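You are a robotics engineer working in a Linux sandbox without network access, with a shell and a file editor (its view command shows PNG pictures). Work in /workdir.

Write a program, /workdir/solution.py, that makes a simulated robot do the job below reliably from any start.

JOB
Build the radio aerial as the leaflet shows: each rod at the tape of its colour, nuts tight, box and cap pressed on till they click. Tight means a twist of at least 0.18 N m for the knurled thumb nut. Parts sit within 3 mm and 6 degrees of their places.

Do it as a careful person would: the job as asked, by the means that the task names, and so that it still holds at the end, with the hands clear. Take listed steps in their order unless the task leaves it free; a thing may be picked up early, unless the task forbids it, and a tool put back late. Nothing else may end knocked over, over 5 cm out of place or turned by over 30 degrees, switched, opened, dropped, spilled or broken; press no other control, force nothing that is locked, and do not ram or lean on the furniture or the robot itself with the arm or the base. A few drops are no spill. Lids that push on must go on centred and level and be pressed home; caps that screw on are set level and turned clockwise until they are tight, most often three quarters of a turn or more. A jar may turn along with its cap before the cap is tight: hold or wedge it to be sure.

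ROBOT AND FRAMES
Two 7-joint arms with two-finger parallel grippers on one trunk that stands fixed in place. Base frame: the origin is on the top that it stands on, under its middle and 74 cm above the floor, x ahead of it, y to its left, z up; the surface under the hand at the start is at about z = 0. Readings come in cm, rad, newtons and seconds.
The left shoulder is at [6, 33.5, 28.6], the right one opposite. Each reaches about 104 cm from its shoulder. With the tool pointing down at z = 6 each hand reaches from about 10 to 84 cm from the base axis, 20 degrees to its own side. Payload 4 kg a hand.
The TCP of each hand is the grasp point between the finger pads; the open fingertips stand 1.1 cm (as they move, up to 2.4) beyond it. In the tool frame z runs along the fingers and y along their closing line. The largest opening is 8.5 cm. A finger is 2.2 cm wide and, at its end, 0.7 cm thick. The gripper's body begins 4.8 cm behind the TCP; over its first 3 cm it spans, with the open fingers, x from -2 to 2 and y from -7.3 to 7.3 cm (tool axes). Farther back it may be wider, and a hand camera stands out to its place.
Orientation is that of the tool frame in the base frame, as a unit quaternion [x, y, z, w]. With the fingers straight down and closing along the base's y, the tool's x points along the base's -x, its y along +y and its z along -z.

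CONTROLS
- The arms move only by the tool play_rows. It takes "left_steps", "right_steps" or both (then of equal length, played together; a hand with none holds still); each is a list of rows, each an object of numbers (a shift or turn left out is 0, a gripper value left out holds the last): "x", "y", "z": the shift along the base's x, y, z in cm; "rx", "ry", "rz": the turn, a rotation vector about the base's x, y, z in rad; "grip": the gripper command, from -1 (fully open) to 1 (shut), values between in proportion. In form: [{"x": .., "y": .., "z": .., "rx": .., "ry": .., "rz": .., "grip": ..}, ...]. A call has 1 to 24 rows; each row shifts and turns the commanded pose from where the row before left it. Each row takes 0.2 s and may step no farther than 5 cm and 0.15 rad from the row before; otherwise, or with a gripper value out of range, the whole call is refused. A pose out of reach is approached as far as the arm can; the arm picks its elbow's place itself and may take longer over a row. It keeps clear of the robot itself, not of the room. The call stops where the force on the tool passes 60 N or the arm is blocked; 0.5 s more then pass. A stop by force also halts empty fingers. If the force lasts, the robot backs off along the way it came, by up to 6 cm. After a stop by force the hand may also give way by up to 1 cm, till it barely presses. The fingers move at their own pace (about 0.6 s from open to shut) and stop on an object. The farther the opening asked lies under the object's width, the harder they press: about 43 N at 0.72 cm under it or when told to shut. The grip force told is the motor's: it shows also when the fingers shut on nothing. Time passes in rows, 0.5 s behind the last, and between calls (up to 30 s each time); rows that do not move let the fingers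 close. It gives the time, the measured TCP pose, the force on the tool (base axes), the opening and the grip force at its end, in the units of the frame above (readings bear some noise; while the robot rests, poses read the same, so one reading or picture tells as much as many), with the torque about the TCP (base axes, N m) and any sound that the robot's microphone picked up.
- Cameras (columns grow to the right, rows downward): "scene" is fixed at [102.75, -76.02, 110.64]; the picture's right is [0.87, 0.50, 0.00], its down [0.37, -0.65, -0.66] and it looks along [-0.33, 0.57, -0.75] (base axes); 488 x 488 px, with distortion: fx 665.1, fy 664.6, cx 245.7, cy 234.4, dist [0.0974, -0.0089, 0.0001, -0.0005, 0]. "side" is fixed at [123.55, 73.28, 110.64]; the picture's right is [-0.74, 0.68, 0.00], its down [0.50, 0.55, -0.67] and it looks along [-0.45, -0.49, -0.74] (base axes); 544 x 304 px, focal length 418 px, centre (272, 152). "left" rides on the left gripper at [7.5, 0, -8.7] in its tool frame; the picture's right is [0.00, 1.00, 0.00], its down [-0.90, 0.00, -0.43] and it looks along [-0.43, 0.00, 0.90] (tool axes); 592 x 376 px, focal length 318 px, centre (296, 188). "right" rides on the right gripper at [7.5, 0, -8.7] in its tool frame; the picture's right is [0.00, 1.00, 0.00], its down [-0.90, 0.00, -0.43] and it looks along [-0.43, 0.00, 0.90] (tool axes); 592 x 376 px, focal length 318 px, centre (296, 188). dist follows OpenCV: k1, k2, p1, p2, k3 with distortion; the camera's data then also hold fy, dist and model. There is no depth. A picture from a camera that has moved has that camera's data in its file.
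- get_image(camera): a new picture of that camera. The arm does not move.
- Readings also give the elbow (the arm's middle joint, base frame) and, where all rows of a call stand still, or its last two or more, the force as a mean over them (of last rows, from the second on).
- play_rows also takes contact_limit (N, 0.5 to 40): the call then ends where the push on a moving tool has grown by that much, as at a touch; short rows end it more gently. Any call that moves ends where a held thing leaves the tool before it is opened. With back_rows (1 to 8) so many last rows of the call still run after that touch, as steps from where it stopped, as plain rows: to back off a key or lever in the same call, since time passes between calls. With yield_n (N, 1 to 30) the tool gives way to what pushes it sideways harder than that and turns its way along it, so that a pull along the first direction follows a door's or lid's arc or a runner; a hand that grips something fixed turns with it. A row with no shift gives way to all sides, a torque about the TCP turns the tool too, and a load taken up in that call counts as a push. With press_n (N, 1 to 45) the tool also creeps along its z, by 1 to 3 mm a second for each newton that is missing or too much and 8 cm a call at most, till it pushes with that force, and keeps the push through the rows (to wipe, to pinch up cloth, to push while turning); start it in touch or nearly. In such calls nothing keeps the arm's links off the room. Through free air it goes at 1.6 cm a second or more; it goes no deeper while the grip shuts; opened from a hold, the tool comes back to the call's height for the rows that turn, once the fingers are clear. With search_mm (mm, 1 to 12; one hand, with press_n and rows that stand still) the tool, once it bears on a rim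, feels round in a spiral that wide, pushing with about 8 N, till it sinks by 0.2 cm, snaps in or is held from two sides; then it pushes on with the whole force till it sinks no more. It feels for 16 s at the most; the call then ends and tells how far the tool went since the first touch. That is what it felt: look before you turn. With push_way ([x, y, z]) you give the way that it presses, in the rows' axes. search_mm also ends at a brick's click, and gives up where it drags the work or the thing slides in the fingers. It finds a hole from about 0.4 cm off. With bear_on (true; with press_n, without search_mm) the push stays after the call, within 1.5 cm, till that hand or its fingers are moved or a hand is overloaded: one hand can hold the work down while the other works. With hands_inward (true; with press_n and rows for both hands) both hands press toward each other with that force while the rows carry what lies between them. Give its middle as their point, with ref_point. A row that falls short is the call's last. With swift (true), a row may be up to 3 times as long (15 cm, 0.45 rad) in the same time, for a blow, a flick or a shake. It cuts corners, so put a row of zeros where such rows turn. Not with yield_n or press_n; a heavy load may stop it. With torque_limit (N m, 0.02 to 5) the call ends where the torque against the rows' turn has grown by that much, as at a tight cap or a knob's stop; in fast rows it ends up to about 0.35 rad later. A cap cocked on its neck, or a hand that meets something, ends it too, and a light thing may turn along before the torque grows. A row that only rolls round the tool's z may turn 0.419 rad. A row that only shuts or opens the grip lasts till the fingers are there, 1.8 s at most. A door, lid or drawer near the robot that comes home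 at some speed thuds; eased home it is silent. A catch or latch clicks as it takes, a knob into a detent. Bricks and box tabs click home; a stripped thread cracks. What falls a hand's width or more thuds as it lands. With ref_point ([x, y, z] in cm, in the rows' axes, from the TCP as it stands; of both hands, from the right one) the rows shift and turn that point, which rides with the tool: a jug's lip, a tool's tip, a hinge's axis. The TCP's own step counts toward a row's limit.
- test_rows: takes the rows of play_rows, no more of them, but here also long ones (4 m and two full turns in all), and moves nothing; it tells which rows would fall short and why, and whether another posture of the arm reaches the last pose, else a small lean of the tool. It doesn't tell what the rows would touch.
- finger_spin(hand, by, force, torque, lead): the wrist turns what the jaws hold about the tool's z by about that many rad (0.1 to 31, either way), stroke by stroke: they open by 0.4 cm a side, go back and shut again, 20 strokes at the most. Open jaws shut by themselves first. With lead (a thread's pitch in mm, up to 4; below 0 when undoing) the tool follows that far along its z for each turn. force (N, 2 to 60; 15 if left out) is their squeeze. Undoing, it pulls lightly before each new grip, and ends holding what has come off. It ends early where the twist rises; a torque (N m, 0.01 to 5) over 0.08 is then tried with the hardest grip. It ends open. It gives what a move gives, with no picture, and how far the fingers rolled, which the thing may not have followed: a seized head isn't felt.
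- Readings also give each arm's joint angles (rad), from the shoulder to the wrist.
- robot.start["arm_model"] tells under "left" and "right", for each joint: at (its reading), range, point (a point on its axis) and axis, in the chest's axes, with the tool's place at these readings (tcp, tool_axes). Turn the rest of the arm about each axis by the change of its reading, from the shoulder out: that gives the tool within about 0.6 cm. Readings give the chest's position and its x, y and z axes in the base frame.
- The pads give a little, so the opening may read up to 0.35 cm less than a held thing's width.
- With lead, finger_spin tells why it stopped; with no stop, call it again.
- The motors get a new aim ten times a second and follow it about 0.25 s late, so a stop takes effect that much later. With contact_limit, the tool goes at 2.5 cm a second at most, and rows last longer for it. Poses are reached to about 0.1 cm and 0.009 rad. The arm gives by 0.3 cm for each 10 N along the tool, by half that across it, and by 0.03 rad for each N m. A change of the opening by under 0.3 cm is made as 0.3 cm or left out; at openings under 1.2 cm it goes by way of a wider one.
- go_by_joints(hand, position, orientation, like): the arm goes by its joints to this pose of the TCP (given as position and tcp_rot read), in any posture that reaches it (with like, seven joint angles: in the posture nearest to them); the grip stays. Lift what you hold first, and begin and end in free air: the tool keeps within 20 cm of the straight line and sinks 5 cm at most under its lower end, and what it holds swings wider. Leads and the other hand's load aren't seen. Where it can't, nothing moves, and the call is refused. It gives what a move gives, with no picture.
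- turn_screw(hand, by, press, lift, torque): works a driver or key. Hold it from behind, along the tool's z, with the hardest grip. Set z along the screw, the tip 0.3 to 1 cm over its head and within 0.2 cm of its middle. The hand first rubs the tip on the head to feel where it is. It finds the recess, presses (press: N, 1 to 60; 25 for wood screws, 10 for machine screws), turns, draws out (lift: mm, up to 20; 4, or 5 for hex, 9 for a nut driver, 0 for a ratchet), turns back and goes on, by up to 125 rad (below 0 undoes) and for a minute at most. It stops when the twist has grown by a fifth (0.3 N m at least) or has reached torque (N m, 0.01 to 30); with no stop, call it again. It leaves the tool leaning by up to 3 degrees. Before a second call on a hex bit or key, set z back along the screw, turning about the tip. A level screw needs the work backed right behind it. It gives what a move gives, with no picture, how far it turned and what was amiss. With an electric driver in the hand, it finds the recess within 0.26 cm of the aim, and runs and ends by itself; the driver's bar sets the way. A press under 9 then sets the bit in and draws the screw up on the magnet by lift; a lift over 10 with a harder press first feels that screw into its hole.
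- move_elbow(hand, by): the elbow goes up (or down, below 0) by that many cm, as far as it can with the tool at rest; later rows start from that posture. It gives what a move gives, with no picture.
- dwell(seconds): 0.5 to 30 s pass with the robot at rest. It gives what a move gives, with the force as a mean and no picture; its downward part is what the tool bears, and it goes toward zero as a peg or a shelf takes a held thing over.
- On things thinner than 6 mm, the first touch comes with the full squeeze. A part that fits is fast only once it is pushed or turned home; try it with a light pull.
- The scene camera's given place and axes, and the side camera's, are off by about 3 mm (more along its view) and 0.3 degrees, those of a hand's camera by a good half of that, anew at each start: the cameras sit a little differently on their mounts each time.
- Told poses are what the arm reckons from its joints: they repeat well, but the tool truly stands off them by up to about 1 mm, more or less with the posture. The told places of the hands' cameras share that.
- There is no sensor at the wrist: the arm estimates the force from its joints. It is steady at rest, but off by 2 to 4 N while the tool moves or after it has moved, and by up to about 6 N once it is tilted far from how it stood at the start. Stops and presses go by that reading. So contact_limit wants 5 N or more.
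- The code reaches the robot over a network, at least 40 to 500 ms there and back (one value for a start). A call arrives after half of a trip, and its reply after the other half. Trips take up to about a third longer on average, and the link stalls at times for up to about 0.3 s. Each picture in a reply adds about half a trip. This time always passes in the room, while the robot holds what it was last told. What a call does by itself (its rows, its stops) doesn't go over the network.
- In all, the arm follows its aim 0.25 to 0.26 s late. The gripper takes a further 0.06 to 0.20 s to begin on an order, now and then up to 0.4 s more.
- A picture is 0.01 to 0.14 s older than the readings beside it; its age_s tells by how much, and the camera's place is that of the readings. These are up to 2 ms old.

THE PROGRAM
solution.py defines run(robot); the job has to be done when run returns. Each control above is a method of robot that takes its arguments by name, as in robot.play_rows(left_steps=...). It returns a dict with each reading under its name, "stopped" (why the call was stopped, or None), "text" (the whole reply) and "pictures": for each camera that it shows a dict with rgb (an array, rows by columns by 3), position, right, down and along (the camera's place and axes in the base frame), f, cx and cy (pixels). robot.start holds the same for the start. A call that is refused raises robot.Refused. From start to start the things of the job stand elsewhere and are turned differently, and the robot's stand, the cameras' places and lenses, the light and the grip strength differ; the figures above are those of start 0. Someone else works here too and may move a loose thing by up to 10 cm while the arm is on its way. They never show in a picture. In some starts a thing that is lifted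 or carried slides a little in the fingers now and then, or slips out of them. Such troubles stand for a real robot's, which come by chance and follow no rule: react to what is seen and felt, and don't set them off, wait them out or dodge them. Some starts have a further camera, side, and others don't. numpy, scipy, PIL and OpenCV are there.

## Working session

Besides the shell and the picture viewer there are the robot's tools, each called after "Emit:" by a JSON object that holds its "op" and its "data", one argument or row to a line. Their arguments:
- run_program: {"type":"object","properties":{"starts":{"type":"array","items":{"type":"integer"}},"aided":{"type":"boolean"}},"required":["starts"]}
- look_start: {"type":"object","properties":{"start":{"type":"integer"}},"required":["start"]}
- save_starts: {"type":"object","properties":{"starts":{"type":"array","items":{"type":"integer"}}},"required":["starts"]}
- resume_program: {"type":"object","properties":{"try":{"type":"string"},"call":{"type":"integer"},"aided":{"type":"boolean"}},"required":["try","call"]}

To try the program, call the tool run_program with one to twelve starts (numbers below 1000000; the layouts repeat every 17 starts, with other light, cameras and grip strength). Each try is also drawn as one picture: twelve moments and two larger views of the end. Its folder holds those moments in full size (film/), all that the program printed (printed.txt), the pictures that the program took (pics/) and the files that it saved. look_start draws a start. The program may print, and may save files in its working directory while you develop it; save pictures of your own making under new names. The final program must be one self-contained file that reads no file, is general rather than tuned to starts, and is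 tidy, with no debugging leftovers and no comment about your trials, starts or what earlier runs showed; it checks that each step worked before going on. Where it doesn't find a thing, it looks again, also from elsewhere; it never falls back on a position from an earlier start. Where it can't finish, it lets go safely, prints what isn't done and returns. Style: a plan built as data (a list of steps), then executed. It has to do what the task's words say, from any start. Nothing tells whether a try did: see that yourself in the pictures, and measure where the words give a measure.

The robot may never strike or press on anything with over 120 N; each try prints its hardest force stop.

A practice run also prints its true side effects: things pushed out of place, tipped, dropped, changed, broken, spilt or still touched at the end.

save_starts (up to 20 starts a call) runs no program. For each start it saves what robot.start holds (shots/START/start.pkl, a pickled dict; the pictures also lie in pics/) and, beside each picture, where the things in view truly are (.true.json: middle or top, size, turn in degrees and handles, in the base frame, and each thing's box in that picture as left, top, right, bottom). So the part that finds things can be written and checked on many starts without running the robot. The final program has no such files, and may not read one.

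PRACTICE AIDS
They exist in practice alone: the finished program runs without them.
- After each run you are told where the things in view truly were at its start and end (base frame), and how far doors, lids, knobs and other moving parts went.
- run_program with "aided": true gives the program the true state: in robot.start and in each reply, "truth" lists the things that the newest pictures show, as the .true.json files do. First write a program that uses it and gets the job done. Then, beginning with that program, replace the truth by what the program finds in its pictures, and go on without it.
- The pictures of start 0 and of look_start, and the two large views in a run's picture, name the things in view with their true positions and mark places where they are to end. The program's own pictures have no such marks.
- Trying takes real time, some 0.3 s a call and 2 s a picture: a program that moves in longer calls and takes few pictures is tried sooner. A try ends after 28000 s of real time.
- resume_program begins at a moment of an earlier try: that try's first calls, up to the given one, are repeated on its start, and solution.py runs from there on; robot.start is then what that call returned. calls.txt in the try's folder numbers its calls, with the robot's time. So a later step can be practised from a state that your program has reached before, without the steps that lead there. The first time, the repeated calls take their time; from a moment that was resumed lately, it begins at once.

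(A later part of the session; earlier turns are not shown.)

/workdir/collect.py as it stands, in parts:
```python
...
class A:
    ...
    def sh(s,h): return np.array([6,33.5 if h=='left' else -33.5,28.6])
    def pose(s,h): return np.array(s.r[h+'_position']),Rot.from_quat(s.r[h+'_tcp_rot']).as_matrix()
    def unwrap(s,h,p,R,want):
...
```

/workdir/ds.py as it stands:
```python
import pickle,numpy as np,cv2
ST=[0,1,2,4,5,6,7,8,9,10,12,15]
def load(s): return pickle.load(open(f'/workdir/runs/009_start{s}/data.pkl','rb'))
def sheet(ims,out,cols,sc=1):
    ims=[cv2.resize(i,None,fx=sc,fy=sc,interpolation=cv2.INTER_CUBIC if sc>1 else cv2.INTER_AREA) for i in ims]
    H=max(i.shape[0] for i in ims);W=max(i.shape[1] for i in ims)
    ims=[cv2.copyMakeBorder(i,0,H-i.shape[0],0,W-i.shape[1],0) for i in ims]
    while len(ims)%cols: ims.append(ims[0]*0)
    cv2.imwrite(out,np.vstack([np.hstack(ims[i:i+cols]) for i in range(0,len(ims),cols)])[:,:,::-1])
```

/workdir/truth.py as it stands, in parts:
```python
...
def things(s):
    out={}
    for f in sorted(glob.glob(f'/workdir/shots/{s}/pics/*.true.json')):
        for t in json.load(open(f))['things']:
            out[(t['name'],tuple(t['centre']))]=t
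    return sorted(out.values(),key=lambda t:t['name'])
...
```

View /workdir/view/a.png

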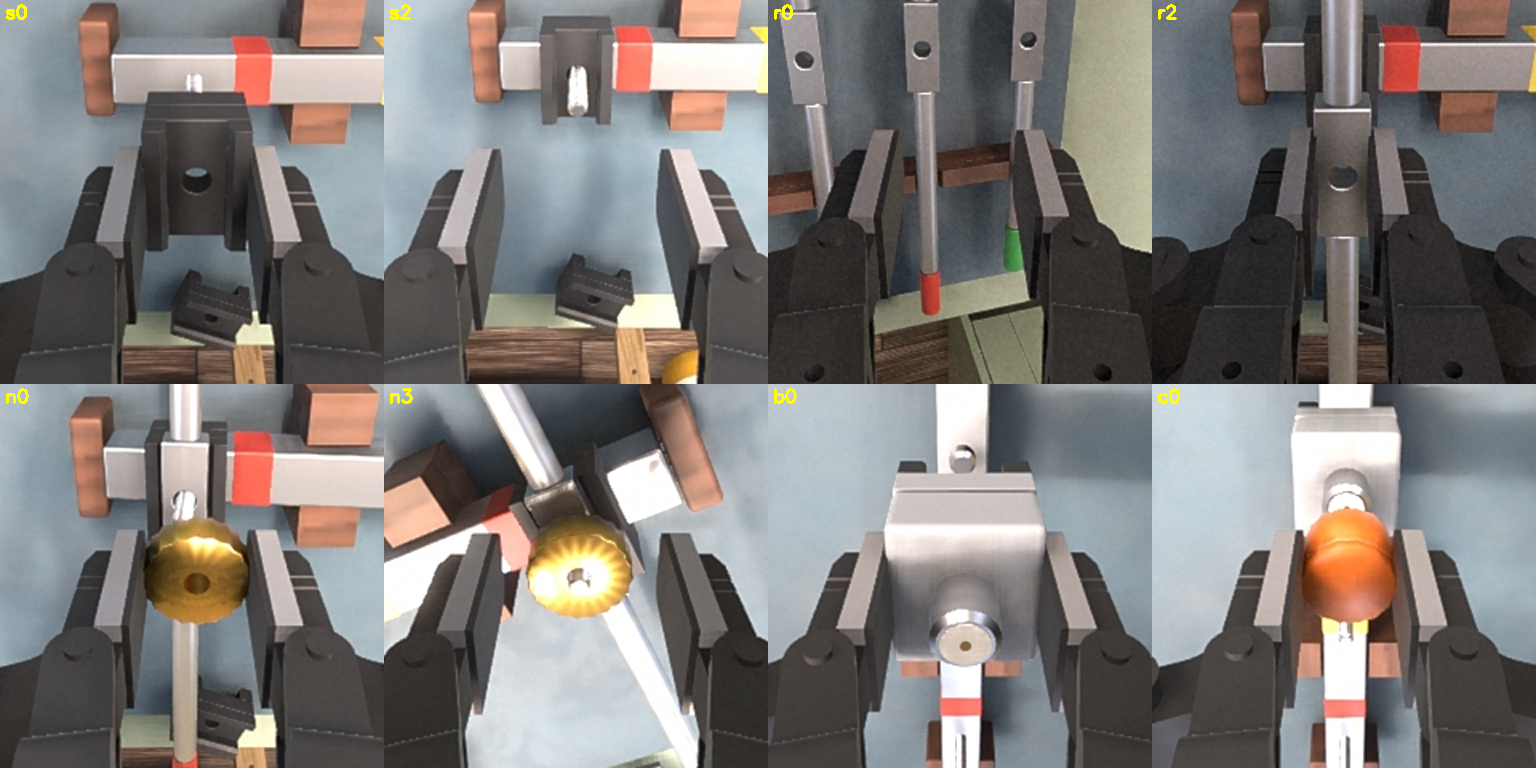

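View /workdir/view/b.png

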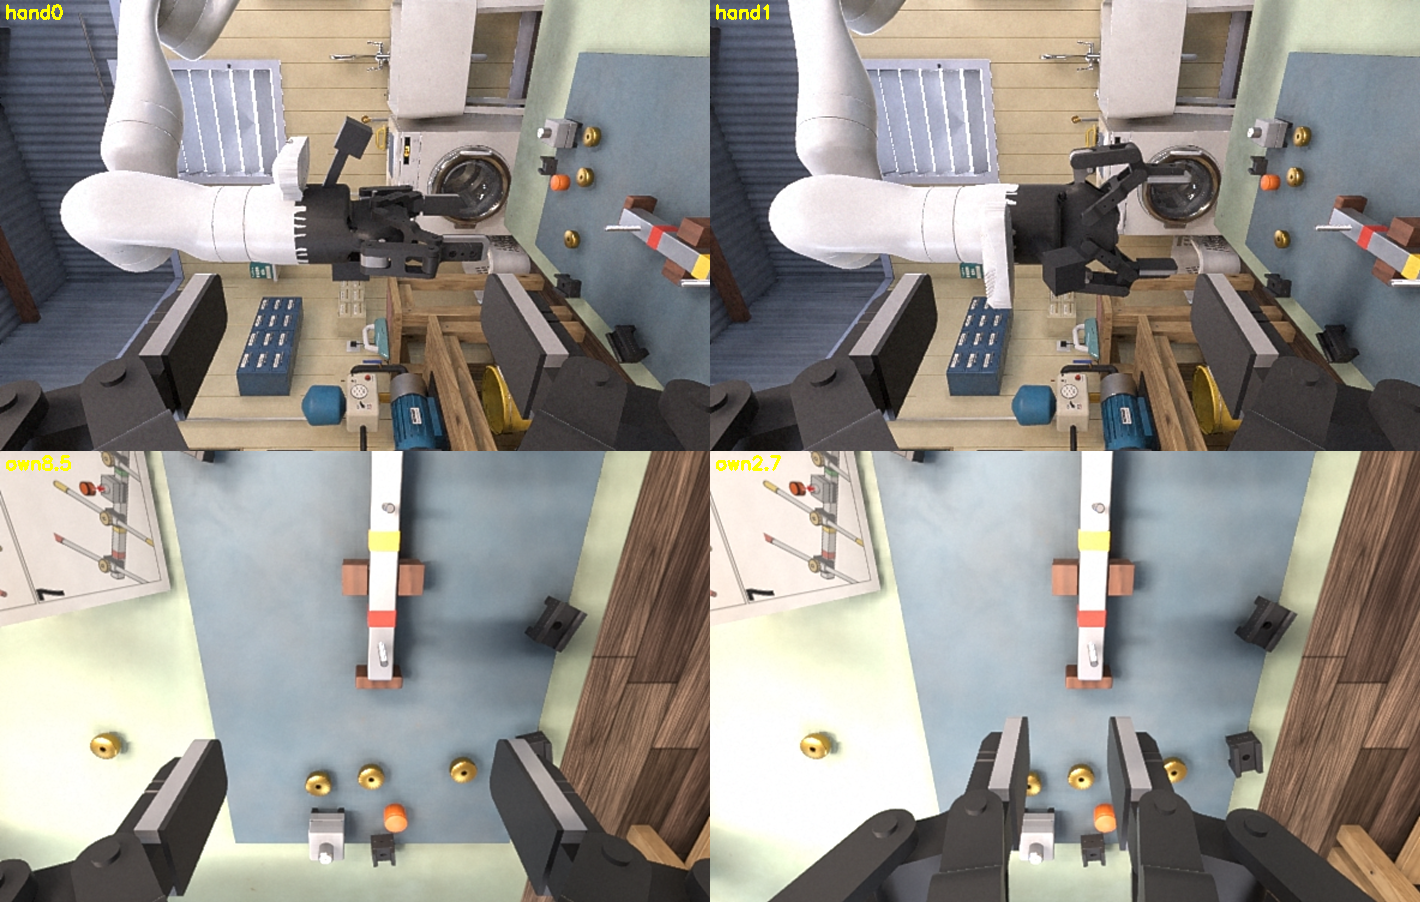

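```bash
cd /workdir; mkdir -p src; python3 - <<'E'
from ds import *
from scipy.spatial.transform import Rotation as Rot
np.set_printoptions(precision=5,suppress=True,linewidth=160)
for s in (0,5):
  d=load(s)
  for l in d['log'][4:8]:
    p=l['pic']; R=Rot.from_quat(l['rot']).as_matrix()
    print(l['hand'],l['pos'],l['rot'],l['width'],p['position'],p['along'],p['f'],p['cx'],p['cy'],p.get('age_s'),R.T@(np.array(p['position'])-l['pos']),R.T@p['along'])
print(d['start']['pictures']['scene'].keys(), d['start']['pictures']['left'].keys(), d['start'].keys())
E
cat > src/10_geometry.py <<'E'
"""Builds the radio aerial: saddles, rods, thumb nuts, feed box and weather cap.

Lengths are in cm and angles in rad. Poses are 4 x 4 matrices. The boom's frame lies on the
table under the boom's middle, with x along it towards the rod rack and z up.
"""
import itertools
from dataclasses import dataclass, field

import cv2
import numpy as np
from scipy.spatial.transform import Rotation

X, Y, Z = np.eye(3)


# ---------------------------------------------------------------- poses

def pose(rotation=None, place=(0, 0, 0)):
    T = np.eye(4)
    if rotation is not None:
        T[:3, :3] = rotation
    T[:3, 3] = place
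    return T


def shift(x=0.0, y=0.0, z=0.0):
    return pose(place=(x, y, z))


def turn(vector):
    return pose(cv2.Rodrigues(np.asarray(vector, float))[0])


def inverse(T):
    return pose(T[:3, :3].T, -T[:3, :3].T @ T[:3, 3])


def apply(T, points):
    return np.asarray(points, float) @ T[:3, :3].T + T[:3, 3]


def rotvec(T):
    return Rotation.from_matrix(T[:3, :3]).as_rotvec()


def norm(v):
    return np.sqrt(np.sum(np.square(v), axis=-1))


def angle(a, b):
    return float(np.arccos(np.clip(a @ b / (norm(a) * norm(b)), -1, 1)))


def tilt(T):
    return angle(T[:3, 2], Z)


def wrap(a):
    return (a + np.pi) % (2 * np.pi) - np.pi


def swing(a, b):
    """The shortest turn that takes direction a to direction b, as a rotation vector."""
    axis = np.cross(a, b)
    return axis / norm(axis) * angle(a, b) if norm(axis) > 1e-9 else np.zeros(3)


def at(T, place):
    return pose(T[:3, :3], place)


# ---------------------------------------------------------------- shapes

def line(a, b, step=0.2):
    """Points along a straight edge, each with the bit of the edge that it stands for."""
    a, b = np.array(a, float), np.array(b, float)
    n = max(1, round(norm(b - a) / step))
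    share = (np.arange(n)[:, None] + 0.5) / n
    return np.hstack([a + share * (b - a), np.tile((b - a) / n, (n, 1))])


def ring(centre, radius, axis=2, step=0.2):
    n = max(10, round(2 * np.pi * radius / step))
    a, b = np.eye(3)[(axis + 1) % 3], np.eye(3)[(axis + 2) % 3]
    t = np.arange(n)[:, None] * 2 * np.pi / n
    return np.hstack([centre + radius * (np.cos(t) * a + np.sin(t) * b),
                      2 * np.pi * radius / n * (np.cos(t) * b - np.sin(t) * a)])


def belt(box, axis, level, step=0.2):
    """A line right round a box, at this level along one of its axes."""
    i, j = (axis + 1) % 3, (axis + 2) % 3
    corners = np.full((5, 3), float(level))
    corners[:, i] = np.take(box[i], [0, 1, 1, 0, 0])
    corners[:, j] = np.take(box[j], [0, 0, 1, 1, 0])
    return np.vstack([line(a, b, step) for a, b in zip(corners, corners[1:])])


def mirrored(box, axis):
    other = list(box)
    other[axis] = (-box[axis][1], -box[axis][0])
    return [box, tuple(other)]


class Shape:
    """A rigid thing made of boxes (three ranges) and drums (centre, axis, radius, half length).

    Marks are further lines that show in a picture, such as holes and the borders of tapes.
    """

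    def __init__(self, boxes=(), drums=(), marks=(), step=0.2):
        ranges = np.array(boxes, float).reshape(-1, 3, 2)
        self.low, self.high = ranges[..., 0], ranges[..., 1]
        self.drums = [(np.array(c, float), a, r, h) for c, a, r, h in drums]
        self.step = step
        edges = [self._box_edges(ranges, step)] if len(ranges) else []
        for centre, axis, radius, half in self.drums:
            edges += [ring(centre + end * half * np.eye(3)[axis], radius, axis, step) for end in (-1, 1)]
        edges = np.vstack(edges + list(marks))
        self.edges = edges[self.distance(edges[:, :3]) > -0.02]
        spines = [line(c - h * np.eye(3)[a], c + h * np.eye(3)[a], 0.5) for c, a, _, h in self.drums]
        self.points = np.vstack([self.edges] + spines)[:, :3]
        self.radius = norm(self.points).max()

    def _box_edges(self, ranges, step):
        """The boxes' edges, without those that lie flush in a face of the whole."""
        kept = []
        for box, axis in itertools.product(ranges, range(3)):
            i, j = (axis + 1) % 3, (axis + 2) % 3
            for a, b in itertools.product(box[i], box[j]):
                ends = np.zeros((2, 3))
                ends[:, axis], ends[:, i], ends[:, j] = box[axis], a, b
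                edge = line(*ends, step)
                filled = sum(self.distance(edge[:, :3] + 0.01 * (s * np.eye(3)[i] + t * np.eye(3)[j])) < 0
                             for s in (-1, 1) for t in (-1, 1))
                kept.append(edge[filled % 2 == 1])
        return np.vstack(kept)

    def distance(self, points):
        """The signed distance of each point from the surface."""
        best = np.full(len(points), np.inf)
        if len(self.low):
            d = np.maximum(self.low - points[:, None], points[:, None] - self.high)
            best = (norm(np.maximum(d, 0)) + np.minimum(d.max(-1), 0)).min(1)
        for centre, axis, radius, half in self.drums:
            p = points - centre
            along, out = np.abs(p[:, axis]) - half, np.hypot(p[:, axis - 1], p[:, axis - 2]) - radius
            best = np.minimum(best, np.hypot(np.maximum(along, 0), np.maximum(out, 0))
                              + np.minimum(np.maximum(along, out), 0))
        return best

    def hides(self, points, eye, skin=0.015):
        """Which points are hidden from the eye by this shape, shrunk by its skin."""
        ray = eye - points
        ray[np.abs(ray) < 1e-9] = 1e-9
        hidden = np.zeros(len(points), bool)
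        if len(self.low):
            a = (self.low + skin - points[:, None]) / ray[:, None]
            b = (self.high - skin - points[:, None]) / ray[:, None]
            hidden = (np.maximum(np.minimum(a, b).max(-1), 0) < np.minimum(np.maximum(a, b).min(-1), 1)).any(1)
        for centre, axis, radius, half in self.drums:
            p, flat = points - centre, [axis - 1, axis - 2]
            a, b = (skin - half - p[:, axis]) / ray[:, axis], (half - skin - p[:, axis]) / ray[:, axis]
            square = np.sum(ray[:, flat] ** 2, 1)
            middle = -np.sum(p[:, flat] * ray[:, flat], 1) / square
            width = np.sqrt(np.maximum(middle ** 2 - (np.sum(p[:, flat] ** 2, 1) - (radius - skin) ** 2) / square, 0))
            hidden |= (np.maximum(np.maximum(np.minimum(a, b), middle - width), 0)
                       < np.minimum(np.minimum(np.maximum(a, b), middle + width), 1))
        return hidden

    def outline(self, eye):
        """The edges that are seen from the eye, with the flanks of the drums."""
        edges = [self.edges]
        for centre, axis, radius, half in self.drums:
            along = np.eye(3)[axis]
            out = (eye - centre) * (1 - along)
            far = norm(out)
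            if far > 1.5 * radius:
                cos = radius / far
                for side in (-1, 1):
                    p = centre + radius / far * (cos * out + side * np.sqrt(1 - cos ** 2) * np.cross(along, out))
                    edges.append(line(p - half * along, p + half * along, self.step))
        edges = np.vstack(edges)
        return edges[~self.hides(edges[:, :3], eye)]


def gap(a, Ta, b, Tb):
    """The distance between two shapes at their poses; below 0 where they overlap."""
    apart = a.distance(apply(inverse(Ta), Tb[None, :3, 3]))[0] - b.radius
    if apart > 3:
        return apart
    T = inverse(Ta) @ Tb
    return min(a.distance(apply(T, b.points)).min(), b.distance(apply(inverse(T), a.points)).min())
E
cat > src/30_fit.py <<'E'


# ---------------------------------------------------------------- pictures

class View:
    """A picture with its camera. The blinds are (shape, pose) pairs that may hide things."""

    def __init__(self, picture, correction=np.eye(4), blinds=()):
        self.rgb = np.asarray(picture["rgb"])[..., :3].astype(np.float32)
        axes = np.column_stack([picture["right"], picture["down"], picture["along"]])
        self.pose = correction @ pose(Rotation.from_matrix(axes).as_matrix(), picture["position"])
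        self.eye = self.pose[:3, 3]
        self.focal = np.array([picture["f"], picture.get("fy") or picture["f"]], float)
        self.centre = np.array([picture["cx"], picture["cy"]], float) - 0.5
        self.lens = np.array(picture["dist"], float) if picture.get("dist") is not None else np.zeros(5)
        self.size = np.array(self.rgb.shape[1::-1])
        self.blinds = list(blinds)

    def project(self, points):
        p = apply(inverse(self.pose), points)
        xy = p[..., :2] / np.maximum(p[..., 2:], 1e-3)
        if self.lens.any():
            k1, k2, p1, p2, k3 = self.lens[:5]
            x, y = xy[..., :1], xy[..., 1:]
            r = np.minimum(x * x + y * y, 1.5)
            xy = xy * (1 + r * (k1 + r * (k2 + r * k3))) + np.concatenate(
                [2 * p1 * x * y + p2 * (r + 2 * x * x), p1 * (r + 2 * y * y) + 2 * p2 * x * y], -1)
        return xy * self.focal + self.centre

    def at_height(self, pixel, z):
        """Where the ray through a pixel meets this height."""
        xy = ((np.array(pixel, float) - self.centre) / self.focal).reshape(1, 1, 2)
        ray = self.pose[:3, :3] @ np.append(cv2.undistortPoints(xy, np.eye(3), self.lens), 1)
        return self.eye + ray * (z - self.eye[2]) / min(ray[2], -1e-3)

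    def shows(self, points, blinds=(), margin=4):
        uv = self.project(points)
        seen = ((uv > margin) & (uv < self.size - 1 - margin)).all(-1)
        for shape, T in self.blinds + list(blinds):
            if seen.any():
                back = inverse(T)
                seen[seen] = ~shape.hides(apply(back, points[seen]), apply(back, self.eye), skin=-0.04)
        return seen

    def colours(self, uv):
        flat = uv.reshape(len(uv), -1, 2).astype(np.float32)
        found = cv2.remap(self.rgb, flat, None, cv2.INTER_LINEAR, borderMode=cv2.BORDER_REPLICATE)
        return found.reshape(uv.shape[:-1] + (3,))

    def trace(self, edges, T):
        """A shape's edges in the picture: pixels, normals and lengths."""
        uv = self.project(apply(T, edges[:, :3]))
        along = (self.project(apply(T, edges[:, :3] + 0.1 * edges[:, 3:])) - uv) * 10
        length = np.maximum(norm(along), 1e-6)
        return uv, along[:, ::-1] * (-1, 1) / length[:, None], length

    def edges_of(self, shape, T, blinds=()):
        edges = shape.outline(apply(inverse(T), self.eye))
        return edges[self.shows(apply(T, edges[:, :3]), blinds)]

    def snap(self, uv, normal, reach):
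        """How far along each normal the likeliest edge lies, and how clear it is (0 to 1)."""
        steps = np.arange(-reach - 2, reach + 2.1, 0.5)
        grid = (uv[:, None, None] + steps[:, None, None] * normal[:, None, None]
                + np.array([-2, -1, 0, 1, 2])[:, None] * (normal[:, ::-1] * (1, -1))[:, None, None])
        profile = self.colours(grid).mean(2)
        slope = norm(profile[:, 4:] + profile[:, 3:-1] - profile[:, 1:-3] - profile[:, :-4])
        contrast = slope / (profile[:, 2:-2].sum(-1) + 90)
        before, here, after = slope[:, :-2], slope[:, 1:-1], slope[:, 2:]
        place = steps[3:-3] + 0.25 * (before - after) / np.minimum(before - 2 * here + after, -1e-6)
        clear = np.where((here > before) & (here >= after), 1 - np.exp(-(contrast[:, 1:-1] / 0.09) ** 2), 0)
        best = np.argmax(clear * np.sqrt(here) * np.exp(-2 * (steps[3:-3] / reach) ** 2), 1)[:, None]
        clear = np.take_along_axis(clear, best, 1)[:, 0]
        return np.where(clear > 0, np.take_along_axis(place, best, 1)[:, 0], 0), clear


@dataclass
class Fit:
    pose: np.ndarray
    share: float        # of the edges in sight, the share that the picture bears out
    length: float       # of the edges in sight, in pixels


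def fit(shape, T, views, spread, blinds=(), reaches=(5, 4, 3, 2, 2), prior=None, axes=None):
    """Moves a shape until its edges lie on those in the pictures.

    The spread tells how far it may be from the prior pose: three shifts, then three turns, along
    the given axes (the prior's own if left out).
    """
    prior = T if prior is None else prior
    axes = (prior if axes is None else axes)[:3, :3]
    pull = np.diag(1 / np.square(spread))
    share = total = 0.0
    for reach in reaches:
        slopes, misses, weights, lengths = [], [], [], []
        for view in views:
            edges = view.edges_of(shape, T, blinds)
            if len(edges):
                uv, normal, length = view.trace(edges, T)
                miss, clear = view.snap(uv, normal, reach)
                points = apply(T, edges[:, :3])
                slope = np.column_stack([np.sum((view.project(points + 0.01 * a) - uv) * normal, 1) * 100
                                         for a in np.eye(3)])
                slopes.append(np.hstack([slope @ axes, np.cross(points - T[:3, 3], slope) @ axes]))
                misses.append(miss), weights.append(clear), lengths.append(length)
        if not slopes:
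            return Fit(T, 0.0, 0.0)
        J, miss, clear, length = map(np.concatenate, (slopes, misses, weights, lengths))
        off = np.concatenate([(T[:3, 3] - prior[:3, 3]) @ axes, rotvec(T @ inverse(prior)) @ axes])
        step = np.zeros(6)
        for width in np.geomspace(reach, max(0.2 * reach, 0.5), 6):
            weight = clear * np.minimum(length, 4) / 4 / (1 + ((miss - J @ step) / width) ** 2) ** 2 / width ** 2
            step = np.linalg.solve(J.T * weight @ J + pull, J.T * weight @ miss - pull @ off)
        T = at(turn(axes @ step[3:]) @ T, T[:3, 3] + axes @ step[:3])
        total = length.sum()
        share = np.sum(length * clear * np.exp(-0.5 * ((miss - J @ step) / 0.7) ** 2)) / total
    return Fit(T, share, total)
E
cat > build.py <<'E'
import glob
src=''.join(open(f).read() for f in sorted(glob.glob('/workdir/src/*.py')))
open('/workdir/aerial.py','w').write(src)
E
```

```text
left [55.93, 40.0, 13.96] [0.001, 1.0, -0.003, -0.001] 5.03 [48.41 39.98 22.72] [ 0.4285 -0.0015 -0.9035] 317.9 296.0 188.0 0.03 [ 7.5374  -0.08757 -8.74462] [-0.4303   0.00478  0.90263]
right [50.01, -19.95, 33.94] [0.049, 0.999, 0.002, 0.0] 8.52 [ 42.53 -19.16  42.59] [ 0.4324 -0.0396 -0.9009] 317.9 296.0 188.0 0.027 [ 7.5231   0.08874 -8.64824] [-0.43438 -0.00069  0.90082]
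right [37.98, -22.01, 36.16] [0.099, 0.98, 0.016, -0.171] 8.52 [ 34.07 -21.07  46.85] [ 0.094  -0.0231 -0.9953] 317.9 296.0 188.0 0.029 [ 7.39973  0.11405 -8.69936] [-0.42785 -0.00139  0.90384]
right [58.05, -12.04, 29.9] [0.706, 0.706, 0.035, -0.036] 8.52 [58.09 -5.35 39.31] [-0.0002 -0.3383 -0.941 ] 317.9 296.0 188.0 0.042 [ 7.6002   0.02718 -8.69149] [-0.43099  0.00111  0.90232]
left [46.01, 35.14, 14.09] [-0.002, 1.0, -0.002, 0.002] 4.96 [38.56 35.06 22.79] [ 0.4319 -0.0004 -0.9019] 317.9 296.0 188.0 0.019 [ 7.41547 -0.08513 -8.7294 ] [-0.42829  0.00149  0.90362]
right [40.0, -24.95, 34.08] [0.05, 0.999, -0.004, -0.001] 8.51 [ 32.36 -24.08  42.73] [ 0.426  -0.0464 -0.9035] 317.9 296.0 188.0 0.025 [ 7.7025   0.03289 -8.63826] [-0.42995  0.00367  0.90281]
right [27.96, -27.03, 35.95] [0.1, 0.98, 0.021, -0.169] 8.51 [ 23.79 -26.21  46.64] [ 0.0995 -0.016  -0.9949] 317.9 296.0 188.0 0.021 [ 7.5912   0.03417 -8.64349] [-0.42877 -0.00277  0.9034 ]
right [48.06, -16.97, 29.93] [0.705, 0.707, 0.039, -0.04] 8.51 [ 47.93 -10.41  39.39] [-0.0007 -0.3286 -0.9445] 317.9 296.0 188.0 0.03 [ 7.57466 -0.12282 -8.669  ] [-0.43191 -0.00047  0.90195]
dict_keys(['position', 'right', 'down', 'along', 'f', 'cx', 'cy', 'fy', 'dist', 'model', 'age_s', 'rgb']) dict_keys(['position', 'right', 'down', 'along', 'f', 'cx', 'cy', 'age_s', 'rgb']) dict_keys(['stopped', 'text', 'time', 'left_position', 'left_tcp_rot', 'left_contact_force', 'left_torque', 'left_gripper_width', 'left_gripper_force', 'left_joint angles', 'left_elbow', 'right_position', 'right_tcp_rot', 'right_contact_force', 'right_torque', 'right_gripper_width', 'right_gripper_force', 'right_joint angles', 'right_elbow', 'chest position', 'chest axes', 'truth', 'pictures', 'arm_model'])
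```

```bash
cd /workdir; python3 - <<'E'
import pickle,numpy as np
from scipy.spatial.transform import Rotation as Rot
np.set_printoptions(precision=4,suppress=True,linewidth=160)
for s in range(8):
  d=pickle.load(open(f'shots/{s}/start.pkl','rb'))
  for h in ('left','right'):
    p=d['pictures'][h]; R=Rot.from_quat(d[h+'_tcp_rot']).as_matrix()
    print(s,h,p['f'],p['cx'],p['cy'],p['rgb'].shape,R.T@(np.array(p['position'])-d[h+'_position']),R.T@p['along'],R.T@p['right'],d[h+'_gripper_width'])
import glob
for f in sorted(glob.glob('runs/006_start0/*.pkl'))[:14]:
    d=pickle.load(open(f,'rb')); p=d['pic']
    for h in('left','right'):
      R=Rot.from_quat(d[h+'_tcp_rot']).as_matrix(); v=R.T@(np.array(p['position'])-d[h+'_position'])
      if abs(v[0]-7.5)<1 and abs(v[1])<1: print(f[-6:],h,v,R.T@p['along'],d[h+'_position'],d[h+'_gripper_width'])
E
```

```text
0 left 317.9 296.0 188.0 (376, 592, 3) [ 7.5298 -0.0851 -8.74  ] [-0.4311  0.0001  0.9023] [-0.0002  1.     -0.0001] 8.52
0 right 317.9 296.0 188.0 (376, 592, 3) [ 7.4401  0.0651 -8.66  ] [-0.4316  0.0011  0.9021] [-0.0002  1.     -0.0012] 8.52
1 left 317.9 296.0 188.0 (376, 592, 3) [ 7.45   -0.0224 -8.73  ] [-0.4311 -0.0008  0.9023] [0.0006 1.     0.0011] 8.53
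1 right 317.9 296.0 188.0 (376, 592, 3) [ 7.6027  0.08   -8.6752] [-0.4292 -0.0014  0.9033] [0.0006 1.     0.0019] 8.53
2 left 317.9 296.0 188.0 (376, 592, 3) [ 7.57  0.08 -8.73] [-0.431  -0.0011  0.9023] [-0.0006  1.      0.0009] 8.53
2 right 317.9 296.0 188.0 (376, 592, 3) [ 7.4726 -0.1326 -8.6852] [-0.4307 -0.0019  0.9025] [-0.0009  1.      0.0016] 8.53
3 left 317.9 296.0 188.0 (376, 592, 3) [ 7.5  -0.09 -8.72] [-0.4304 -0.0001  0.9027] [0.0001 1.     0.0002] 8.51
3 right 317.9 296.0 188.0 (376, 592, 3) [ 7.4931  0.1126 -8.7153] [-0.4297  0.0001  0.9031] [0.0003 1.     0.    ] 8.51
4 left 317.9 296.0 188.0 (376, 592, 3) [ 7.5401  0.0449 -8.73  ] [-0.4311  0.0008  0.9023] [-0.0002  1.     -0.0009] 8.52
4 right 317.9 296.0 188.0 (376, 592, 3) [ 7.5126 -0.13   -8.725 ] [-0.4306  0.0003  0.9026] [ 0.0003  1.     -0.0002] 8.52
5 left 317.9 296.0 188.0 (376, 592, 3) [ 7.45   -0.0074 -8.72  ] [-0.43   -0.0004  0.9028] [0.0004 1.     0.0006] 8.51
5 right 317.9 296.0 188.0 (376, 592, 3) [ 7.64    0.0626 -8.6901] [-0.4294 -0.001   0.9031] [0.001  1.     0.0017] 8.51
6 left 317.9 296.0 188.0 (376, 592, 3) [ 7.55    0.0575 -8.7299] [-0.429  -0.001   0.9033] [-0.0003  1.      0.001 ] 8.51
6 right 317.9 296.0 188.0 (376, 592, 3) [ 7.4698 -0.1049 -8.7   ] [-0.4296  0.0004  0.9031] [-0.0009  1.     -0.0008] 8.51
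7 left 317.9 296.0 188.0 (376, 592, 3) [ 7.4898 -0.105  -8.73  ] [-0.4303  0.0021  0.9026] [ 0.0026  1.     -0.0011] 8.52
7 right 317.9 296.0 188.0 (376, 592, 3) [ 7.5127  0.15   -8.675 ] [-0.4303  0.0005  0.9028] [0.0021 1.     0.0004] 8.52
n0.pkl right [ 7.4356  0.1251 -8.6898] [-0.4295  0.0026  0.903 ] [57.95, -9.04, 11.62] 2.69
n1.pkl right [ 7.4163  0.0404 -8.6884] [-0.4313 -0.0018  0.9023] [58.0, -8.99, 9.39] 4.08
n2.pkl right [ 7.3985  0.0366 -8.7264] [-0.4295  0.0001  0.9029] [57.98, -9.13, 9.36] 4.08
n3.pkl right [ 7.5301 -0.1077 -8.7184] [-0.4313 -0.0008  0.9022] [57.98, -9.14, 9.31] 4.0
n4.pkl right [ 7.5166 -0.0839 -8.7166] [-0.4301 -0.0014  0.9029] [57.99, -9.13, 9.31] 3.93
n5.pkl right [ 7.4855 -0.1121 -8.7   ] [-0.4295 -0.0001  0.9031] [58.03, -9.16, 9.3] 3.93
r0.pkl left [ 7.5098 -0.0541 -8.7886] [-0.4311  0.0019  0.9023] [57.95, 41.55, 13.94] 2.99
r1.pkl left [ 7.5007 -0.003  -8.7782] [-0.432  -0.0008  0.9019] [57.86, 42.44, 4.65] 2.99
r2.pkl left [ 7.4727 -0.0297 -8.705 ] [-0.4293  0.0003  0.9032] [58.04, -9.05, 13.0] 1.39
r3.pkl left [ 7.5332 -0.0378 -8.7061] [-0.4302 -0.0005  0.9027] [57.87, -9.37, 8.11] 1.39
r4.pkl left [ 7.5098 -0.0949 -8.7198] [-0.4319  0.0007  0.9018] [58.0, -9.0, 14.03] 2.96
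s0.pkl right [ 7.4472  0.0849 -8.6751] [-0.4289  0.0003  0.9033] [58.05, -8.99, 13.0] 2.6
s1.pkl right [ 7.4323  0.0894 -8.6598] [-0.4299 -0.0009  0.9029] [57.86, -9.05, 7.42] 2.6
s2.pkl right [ 7.4505  0.135  -8.6799] [-0.4288 -0.0014  0.9035] [57.98, -8.99, 14.06] 4.0
```

```bash
cd /workdir; cat > src/20_things.py <<'E'


# ---------------------------------------------------------------- the things of the job

BOARD_TOP, BOOM_TOP, STUD_TOP = 0.9, 4.5, 8.1
BOARD_HALF = (43.0, 16.0)
STUDS = (-17.0, -7.0, 5.0, 17.0)
TAPES = (-14.7, -9.3, 2.7, 14.7)
PIN = -1.0


def make_boom():
    bar = ((-20, 20), (-1, 1), (2.5, BOOM_TOP))
    studs = [((u, 0, (BOOM_TOP + STUD_TOP) / 2), 2, 0.3, (STUD_TOP - BOOM_TOP) / 2) for u in STUDS]
    tapes = [belt(bar, 0, u + side * 0.65) for u in TAPES for side in (-1, 1)]
    return Shape([bar], studs + [((PIN, 0, 4.9), 2, 0.45, 0.4)], tapes)


def make_cradle():
    blocks = [((u - 1, u + 1), v, (BOARD_TOP, 4.1)) for u in (-12, 11) for v in ((-2.7, -1.1), (1.1, 2.7))]
    return Shape(blocks + mirrored(((20.1, 21.1), (-1.6, 1.6), (BOARD_TOP, 4.1)), 0), step=0.4)


def make_saddle():
    plate = ((-1.3, 1.3), (-1.8, 1.8), (-0.3, 0.45))
    legs = mirrored(((-1.3, 1.3), (1.1, 1.8), (-1.1, -0.3)), 1)
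    walls = mirrored(((0.8, 1.3), (-1.8, 1.8), (0.45, 1.1)), 0)
    return Shape([plate] + legs + walls, marks=[ring((0, 0, z), 0.4) for z in plate[2]])


def make_rod(length):
    block = ((-0.7, 0.7), (-2, 2), (-0.55, 0.55))
    tips = [((0, end * (length / 2 - 1.5), 0), 1, 0.55, 1.5) for end in (-1, 1)]
    return Shape([block], [((0, 0, 0), 1, 0.45, length / 2 - 0.1)] + tips, [ring((0, 0, z), 0.4) for z in block[2]])


def make_nut():
    return Shape(drums=[((0, 0, 0.15), 2, 1.35, 0.55), ((0, 0, -0.55), 2, 0.65, 0.15)], marks=[ring((0, 0, 0.7), 0.3)])


def make_box():
    body = ((-2, 2), (-1.8, 1.8), (-1.7, 1.1))
    rails = mirrored(((-2, 2), (1.1, 1.8), (-2.5, -1.7)), 1)
    return Shape([body] + rails, [((0, 0, 1.8), 2, 0.75, 0.7)], [belt(body, 2, -1.7), belt(body, 2, -0.7)])


def make_cap():
    return Shape(drums=[((0, 0, 0), 2, 1.2, 0.95)])


def fingertip(opening):
    """How far the fingertips stand beyond the TCP."""
    return float(np.sqrt(5.75 ** 2 - (opening / 2 - 0.55) ** 2)) - 3.3


def make_pads(opening):
    w, t = opening / 2, fingertip(opening)
    return Shape(mirrored(((1.0, 1.1), (w + 0.1, w + 0.75), (t - 3.75, t)), 1))


def make_hand(opening):
    w, t = opening / 2, fingertip(opening)
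    boxes = (mirrored(((-1.1, 1.1), (w, w + 0.75), (t - 3.8, t)), 1)
             + mirrored(((-0.7, 0.7), (w + 0.7, w + 1.4), (t - 3.8, t - 1.0)), 1)
             + mirrored(((-1.9, 1.9), (w + 0.1, w + 1.6), (t - 7.0, t - 3.8)), 1)
             + mirrored(((-1.4, 1.4), (w + 0.1, w + 3.1), (t - 7.0, t - 4.5)), 1)
             + [((-2, 2), (-max(6.2, w + 3.1), max(6.2, w + 3.1)), (-9.5, t - 6.8)), ((5.5, 10.5), (-2, 2), (-12, -7.2)),
                ((-5.5, 9), (-5, 5), (-18, -11.5))])
    return Shape(boxes, [((0, 0, -20), 2, 4.7, 13.6)], step=0.5)


MOUNT = pose(np.array([[0, -0.9027, -0.4303], [1, 0, 0], [0, -0.4303, 0.9027]]), (7.5, 0, -8.7))
E
python3 build.py; cat > vt.py <<'E'
from aerial import *
from ds import *
np.set_printoptions(precision=3,suppress=True,linewidth=170)
def overlay(view,items,sc=4,half=None,centre=None,gam=0.8):
    allp=[view.trace(view.edges_of(s,T,b),T)[0] for s,T,b in items]
    P=np.vstack(allp[:1])
    if centre is None: centre=(P.min(0)+P.max(0))/2
    if half is None: half=(P.max(0)-P.min(0)).max()/2+8
    half=np.broadcast_to(half,2)
    o=np.round(centre-half).astype(int); n=(2*half).astype(int)
    M=np.array([[1/sc,0,o[0]+0.5/sc-0.5],[0,1/sc,o[1]+0.5/sc-0.5]])
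    im=cv2.warpAffine(view.rgb,M,(int(n[0]*sc),int(n[1]*sc)),flags=cv2.INTER_CUBIC|cv2.WARP_INVERSE_MAP)
    im=(255*(np.clip(im,0,255)/255)**gam).astype(np.uint8)
    for k,P in enumerate(allp):
        for p in P:
            q=((p-o+0.5)*sc-0.5)
            cv2.circle(im,(int(round(q[0])),int(round(q[1]))),1,[(255,0,255),(0,255,255),(255,255,0),(0,255,0)][k%4],-1)
    return im
def boomT(truth):
    b=[t for t in truth if 'boom' in t['name']][0]
    return shift(*b['centre'][:2])@turn(Z*np.radians(b['yaw']))
def toolT(pic): return View(pic).pose@inverse(MOUNT)
E
python3 - <<'E'
from vt import *
ims=[]
for s,i in((0,2),(0,5),(4,8),(4,5)):
    d=load(s); l=d['log'][i]; v=View(l['pic']); T=toolT(l['pic'])
    c=v.project(apply(T,[0,l['width']/2+0.5,0]))
    ims.append(overlay(v,[(make_pads(l['width']),T,())],4,(45,65),c))
for s,i in((0,3),(4,9)):
    d=load(s); l=d['log'][i]; v=View(l['pic']); B=boomT(d['start']['truth'])
    ims.append(overlay(v,[(make_boom(),B,[(make_cradle(),B)]),(make_cradle(),B,[(make_boom(),B)])],4,(180,65),v.project(apply(B,[14*(1 if i==3 else -1),0,4]))))
sheet([np.hstack(ims[:4])]+ims[4:],'view/a.png',1)
E
```

```text
(no output)
```

View /workdir/view/a.png

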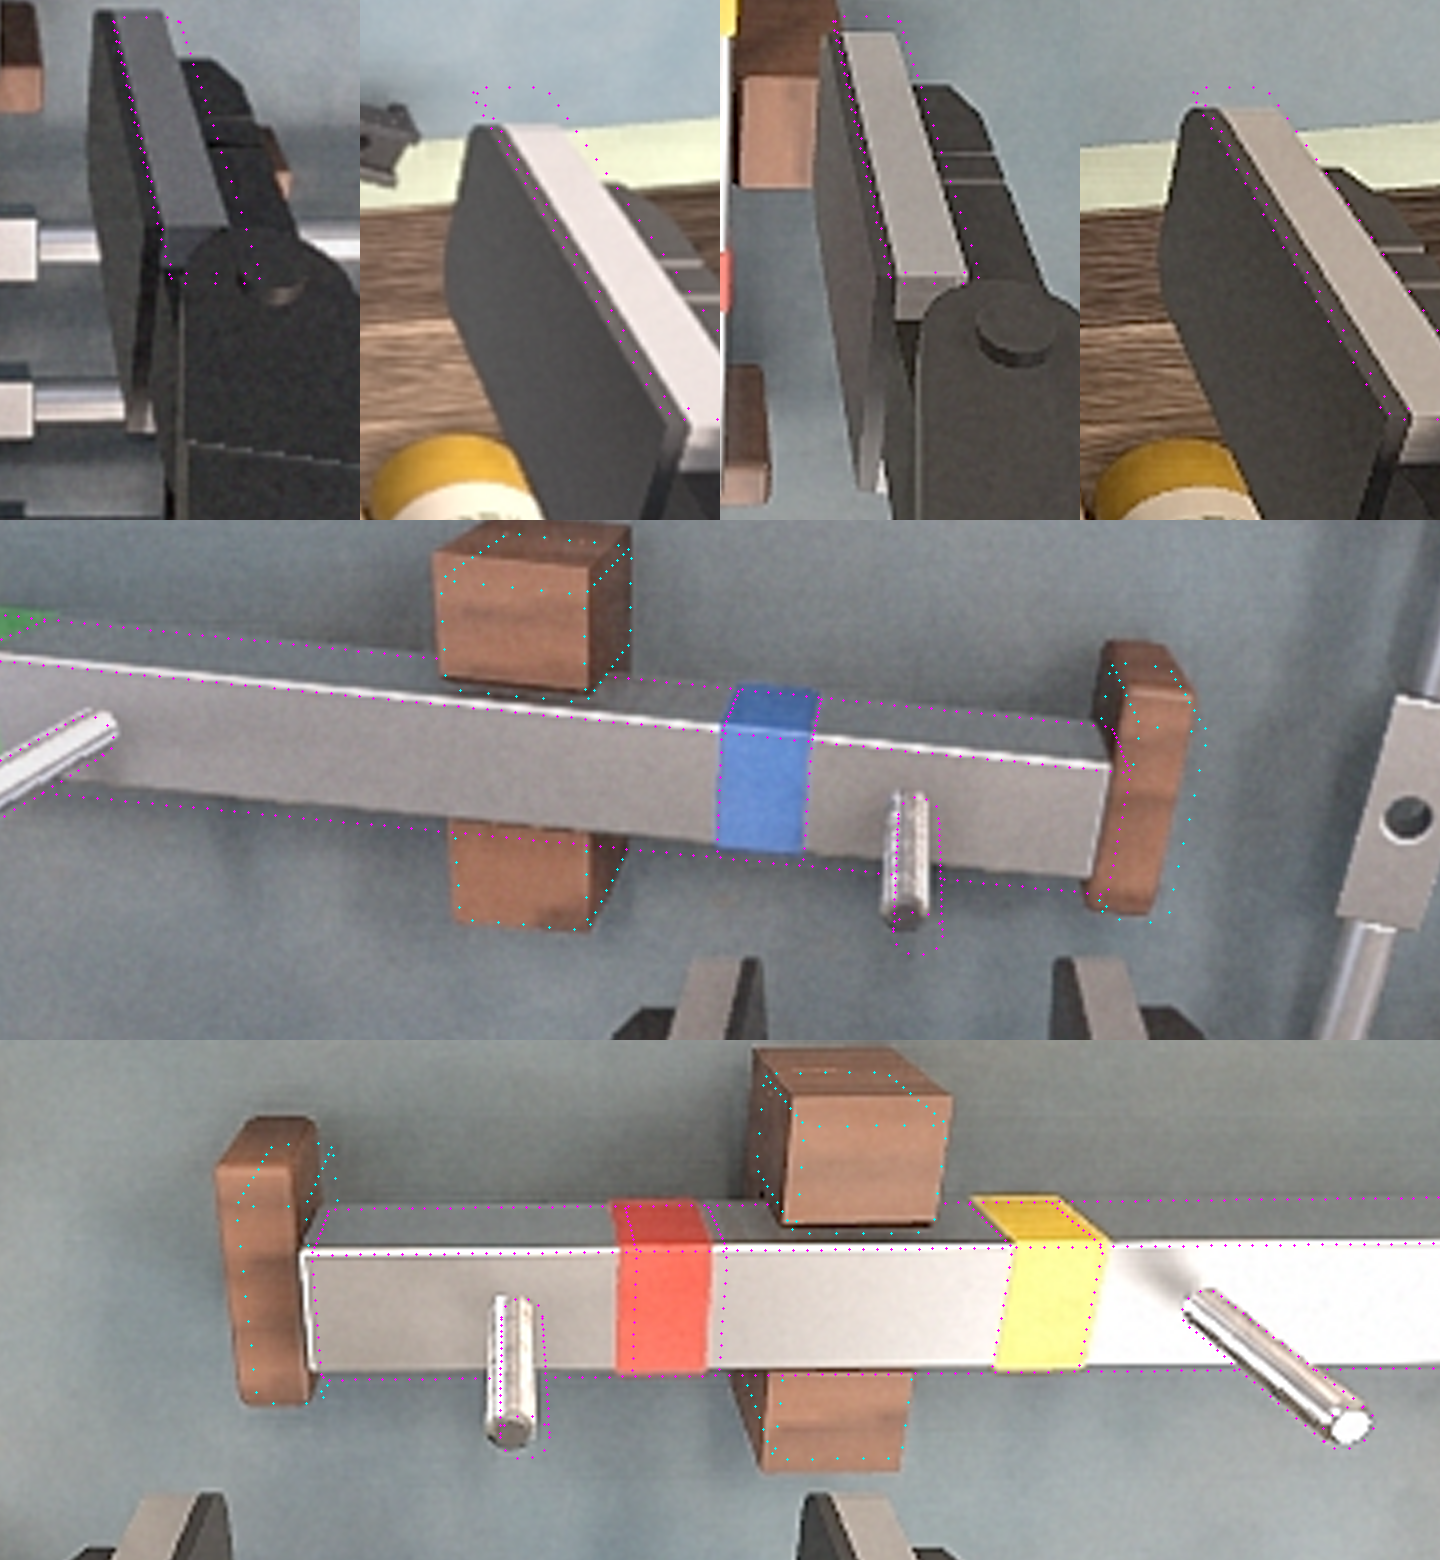

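```bash
cd /workdir; cat > joint.py <<'E'
from vt import *
def all_edges(sh,eye):
    h=sh.hides; sh.hides=lambda p,e:np.zeros(len(p),bool)
    e=sh.outline(eye); del sh.hides
    return e
def tw(v): return pose(turn(v[3:])[:3,:3],v[:3])
class Joint:
    def __init__(s): s.v={}; s.v0={}; s.sig={}; s.obs=[]
    def par(s,n,val,sig):
        if n not in s.v: s.v[n]=np.array(val,float); s.v0[n]=s.v[n].copy(); s.sig[n]=np.broadcast_to(sig,s.v[n].shape).astype(float)
        return n
    def add(s,view,maker,th,place,deps,blinds=lambda T:(),key=None): s.obs.append((view,maker,th,place,deps,blinds,key))
    def run(s,reaches):
        off={}; n=0
        for k,v in s.v.items(): off[k]=n; n+=len(v)
        for reach in reaches:
            cache={}
            def shapes(maker,th,key):
                if (th,key) not in cache:
                    t=s.v[th]; cache[th,key]=[maker(t)]+[maker(t+2e-4*e) for e in np.eye(len(t))]
                return cache[th,key]
            rows=[]
            for view,maker,th,place,deps,blinds,key in s.obs:
                shs=shapes(maker,th,key); T=place(s.v); eye=apply(inverse(T),view.eye)
                E=all_edges(shs[0],eye); vis=~shs[0].hides(E[:,:3],eye)&view.shows(apply(T,E[:,:3]),blinds(T))
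                if vis.sum()<5: continue
                uv,nr,ln=view.trace(E[vis],T); miss,clear=view.snap(uv,nr,reach); J=[]; idx=[]
                for i,sh in enumerate(shs[1:]):
                    E2=all_edges(sh,eye)
                    if E2.shape!=E.shape: continue
                    j=np.sum((view.project(apply(T,E2[vis,:3]))-uv)*nr,1)/2e-4
                    if np.abs(j).max()<500: J.append(j); idx.append(off[th]+i)
                for d in deps:
                    for i in range(len(s.v[d])):
                        s.v[d][i]+=1e-4; J.append(np.sum((view.project(apply(place(s.v),E[vis,:3]))-uv)*nr,1)/1e-4); s.v[d][i]-=1e-4; idx.append(off[d]+i)
                rows.append((np.array(J).T,np.array(idx),miss,clear*np.minimum(ln,4)/4))
            x=np.concatenate([s.v[k]-s.v0[k] for k in s.v]); P=1/np.concatenate([s.sig[k] for k in s.v])**2; st=np.zeros(n)
            for width in np.geomspace(reach,max(0.2*reach,0.5),4):
                H=np.diag(P); g=-P*x
                for J,idx,miss,w in rows:
                    w=w/(1+((miss-J@st[idx])/width)**2)**2/width**2
                    H[np.ix_(idx,idx)]+=J.T*w@J; g[idx]+=J.T*w@miss
                st=np.linalg.solve(H,g)
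            for k in s.v: s.v[k]+=st[off[k]:off[k]+len(s.v[k])]
            r=np.concatenate([(m-J@st[i])[w>0.4] for J,i,m,w in rows]); print('reach',reach,'med',np.median(np.abs(r)).round(3),'in',np.mean(np.abs(r)<0.7).round(3),flush=True)
E
cat > cal1.py <<'E'
from joint import *
def boom(t):
    hw,top,bot,end,sr,st,t0,t1,t2,t3,tw_,pr,ph,pu=t
    bar=((-end,end),(-hw,hw),(bot,top))
    studs=[((u,0,(top+st)/2),2,sr,(st-top)/2) for u in STUDS]
    return Shape([bar],studs+[((pu,0,top+ph/2),2,pr,ph/2)],[belt(bar,0,u+s*tw_) for u in (t0,t1,t2,t3) for s in(-1,1)],step=0.21)
def cradle(t):
    u0,u1,hu,vi,vo,top,e0,e1,ev,et=t
    return Shape([((u-hu,u+hu),v,(0.9,top)) for u in(u0,u1) for v in((-vo,-vi),(vi,vo))]+mirrored(((e0,e1),(-ev,ev),(0.9,et)),0),step=0.31)
def pads(opening):
    def mk(p):
        yi,yo,xf,zb,xt,zt,yf,xb=p; w,t=opening/2,fingertip(opening); L=[]
        for s in(-1,1):
            L+=[line((xf,s*(w+yi),t-3.6),(xf,s*(w+yi),t-0.6),0.1),line((xf,s*(w+yo),t-3.6),(xf,s*(w+yo),t-0.6),0.1),
                line((xf,s*(w+0.2),t+zb),(xf,s*(w+0.6),t+zb),0.05),line((xt,s*(w+0.15),t+zt),(xt,s*(w+0.6),t+zt),0.05),
                line((xb,s*(w+yf),t-3.4),(xb,s*(w+yf),t-0.6),0.1)]
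        return Shape(marks=L)
    return mk
j=Joint()
j.par('boom',[1,4.5,2.5,20,.3,8.1,-14.8,-9.25,2.75,14.75,.6,.45,.8,-1],[.03,.01,.03,.02,.05,.05,.2,.2,.2,.2,.1,.1,.2,.1])
j.par('cradle',[-12,11,1,1.1,3.0,4.1,20.1,21.1,1.8,4.1],.3)
j.par('pads',[.13,.7,1.1,-3.7,.9,-.1,0,-1.1],[.1,.1,.01,.15,.02,.2,.02,.02])
BO,CR=make_boom(),make_cradle()
for s in ST:
    d=load(s); B=boomT(d['start']['truth'])
    for i,l in enumerate(d['log'][:14]):
        c=j.par(f"C{s}{l['hand']}",np.zeros(6),[.17]*3+[.003]*3); v=View(l['pic']); T=toolT(l['pic'])
        if l['tag']!='survey' or i==5: j.add(v,pads(l['width']),'pads',lambda p,T=T,c=c:T@MOUNT@inverse(tw(p[c]))@inverse(MOUNT),[c],key=l['width'])
        if l['tag'] in('boom',) or i in(0,7):
            e=j.par(f'E{s}_{i}',np.zeros(6),[.06]*3+[.0007]*3); H=make_hand(l['width'])
            pl=lambda p,T=T,c=c,e=e,B=B:T@MOUNT@inverse(tw(p[c]))@inverse(MOUNT)@inverse(T)@shift(*T[:3,3])@inverse(tw(p[e]))@shift(*-T[:3,3])@B
            H.low,H.high,H.drums=H.low[:9],H.high[:9],[]
            v2=View(l['pic'],blinds=[(H,T)])
            j.add(v2,boom,'boom',pl,[c,e],lambda T:[(CR,T)]); j.add(v2,cradle,'cradle',pl,[c,e],lambda T:[(BO,T)])
j.run([8,6,5,4,3,2,2])
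for k in('boom','cradle','pads'): print(k,j.v[k])
C=np.array([j.v[k] for k in j.v if k[0]=='C']); E=np.array([j.v[k] for k in j.v if k[0]=='E'])
print('C',C.mean(0),C.std(0)); print('E',E.mean(0),E.std(0)); print(C[:6]*[1,1,1,57,57,57])
pickle.dump(j.v,open('cal1.pkl','wb'))
E
time python3 cal1.py
```

```text
reach 8 med 0.21 in 0.824
reach 6 med 0.166 in 0.901
reach 5 med 0.158 in 0.911
reach 4 med 0.15 in 0.925
reach 3 med 0.145 in 0.929
reach 2 med 0.14 in 0.934
reach 2 med 0.139 in 0.936
boom [  0.974   4.436   2.549  19.994   0.283   8.001 -14.816  -9.202   2.767  14.812   0.664   0.489   0.681  -0.985]
cradle [-12.005  11.009   1.102   0.605   2.987   4.072  20.177  21.26    1.943   3.623]
pads [ 0.157  0.675  1.075 -3.711  0.92  -0.062  0.012 -1.128]
C [ 0.014  0.01  -0.074  0.001  0.    -0.   ] [0.094 0.104 0.274 0.002 0.002 0.002]
E [ 0.004  0.008  0.003 -0.     0.     0.   ] [0.072 0.091 0.035 0.    0.    0.   ]
[[-0.02   0.228 -0.479  0.034  0.264 -0.004]
 [-0.141 -0.147 -0.035  0.029  0.097 -0.037]
 [ 0.197  0.169  0.152  0.146 -0.007  0.093]
 [ 0.037 -0.062  0.015 -0.056  0.116 -0.064]
 [-0.08   0.031 -0.562  0.053  0.065  0.075]
 [ 0.127 -0.116  0.032  0.332 -0.2   -0.022]]
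real	0m16.464s
user	0m16.010s
sys	0m0.676s
```

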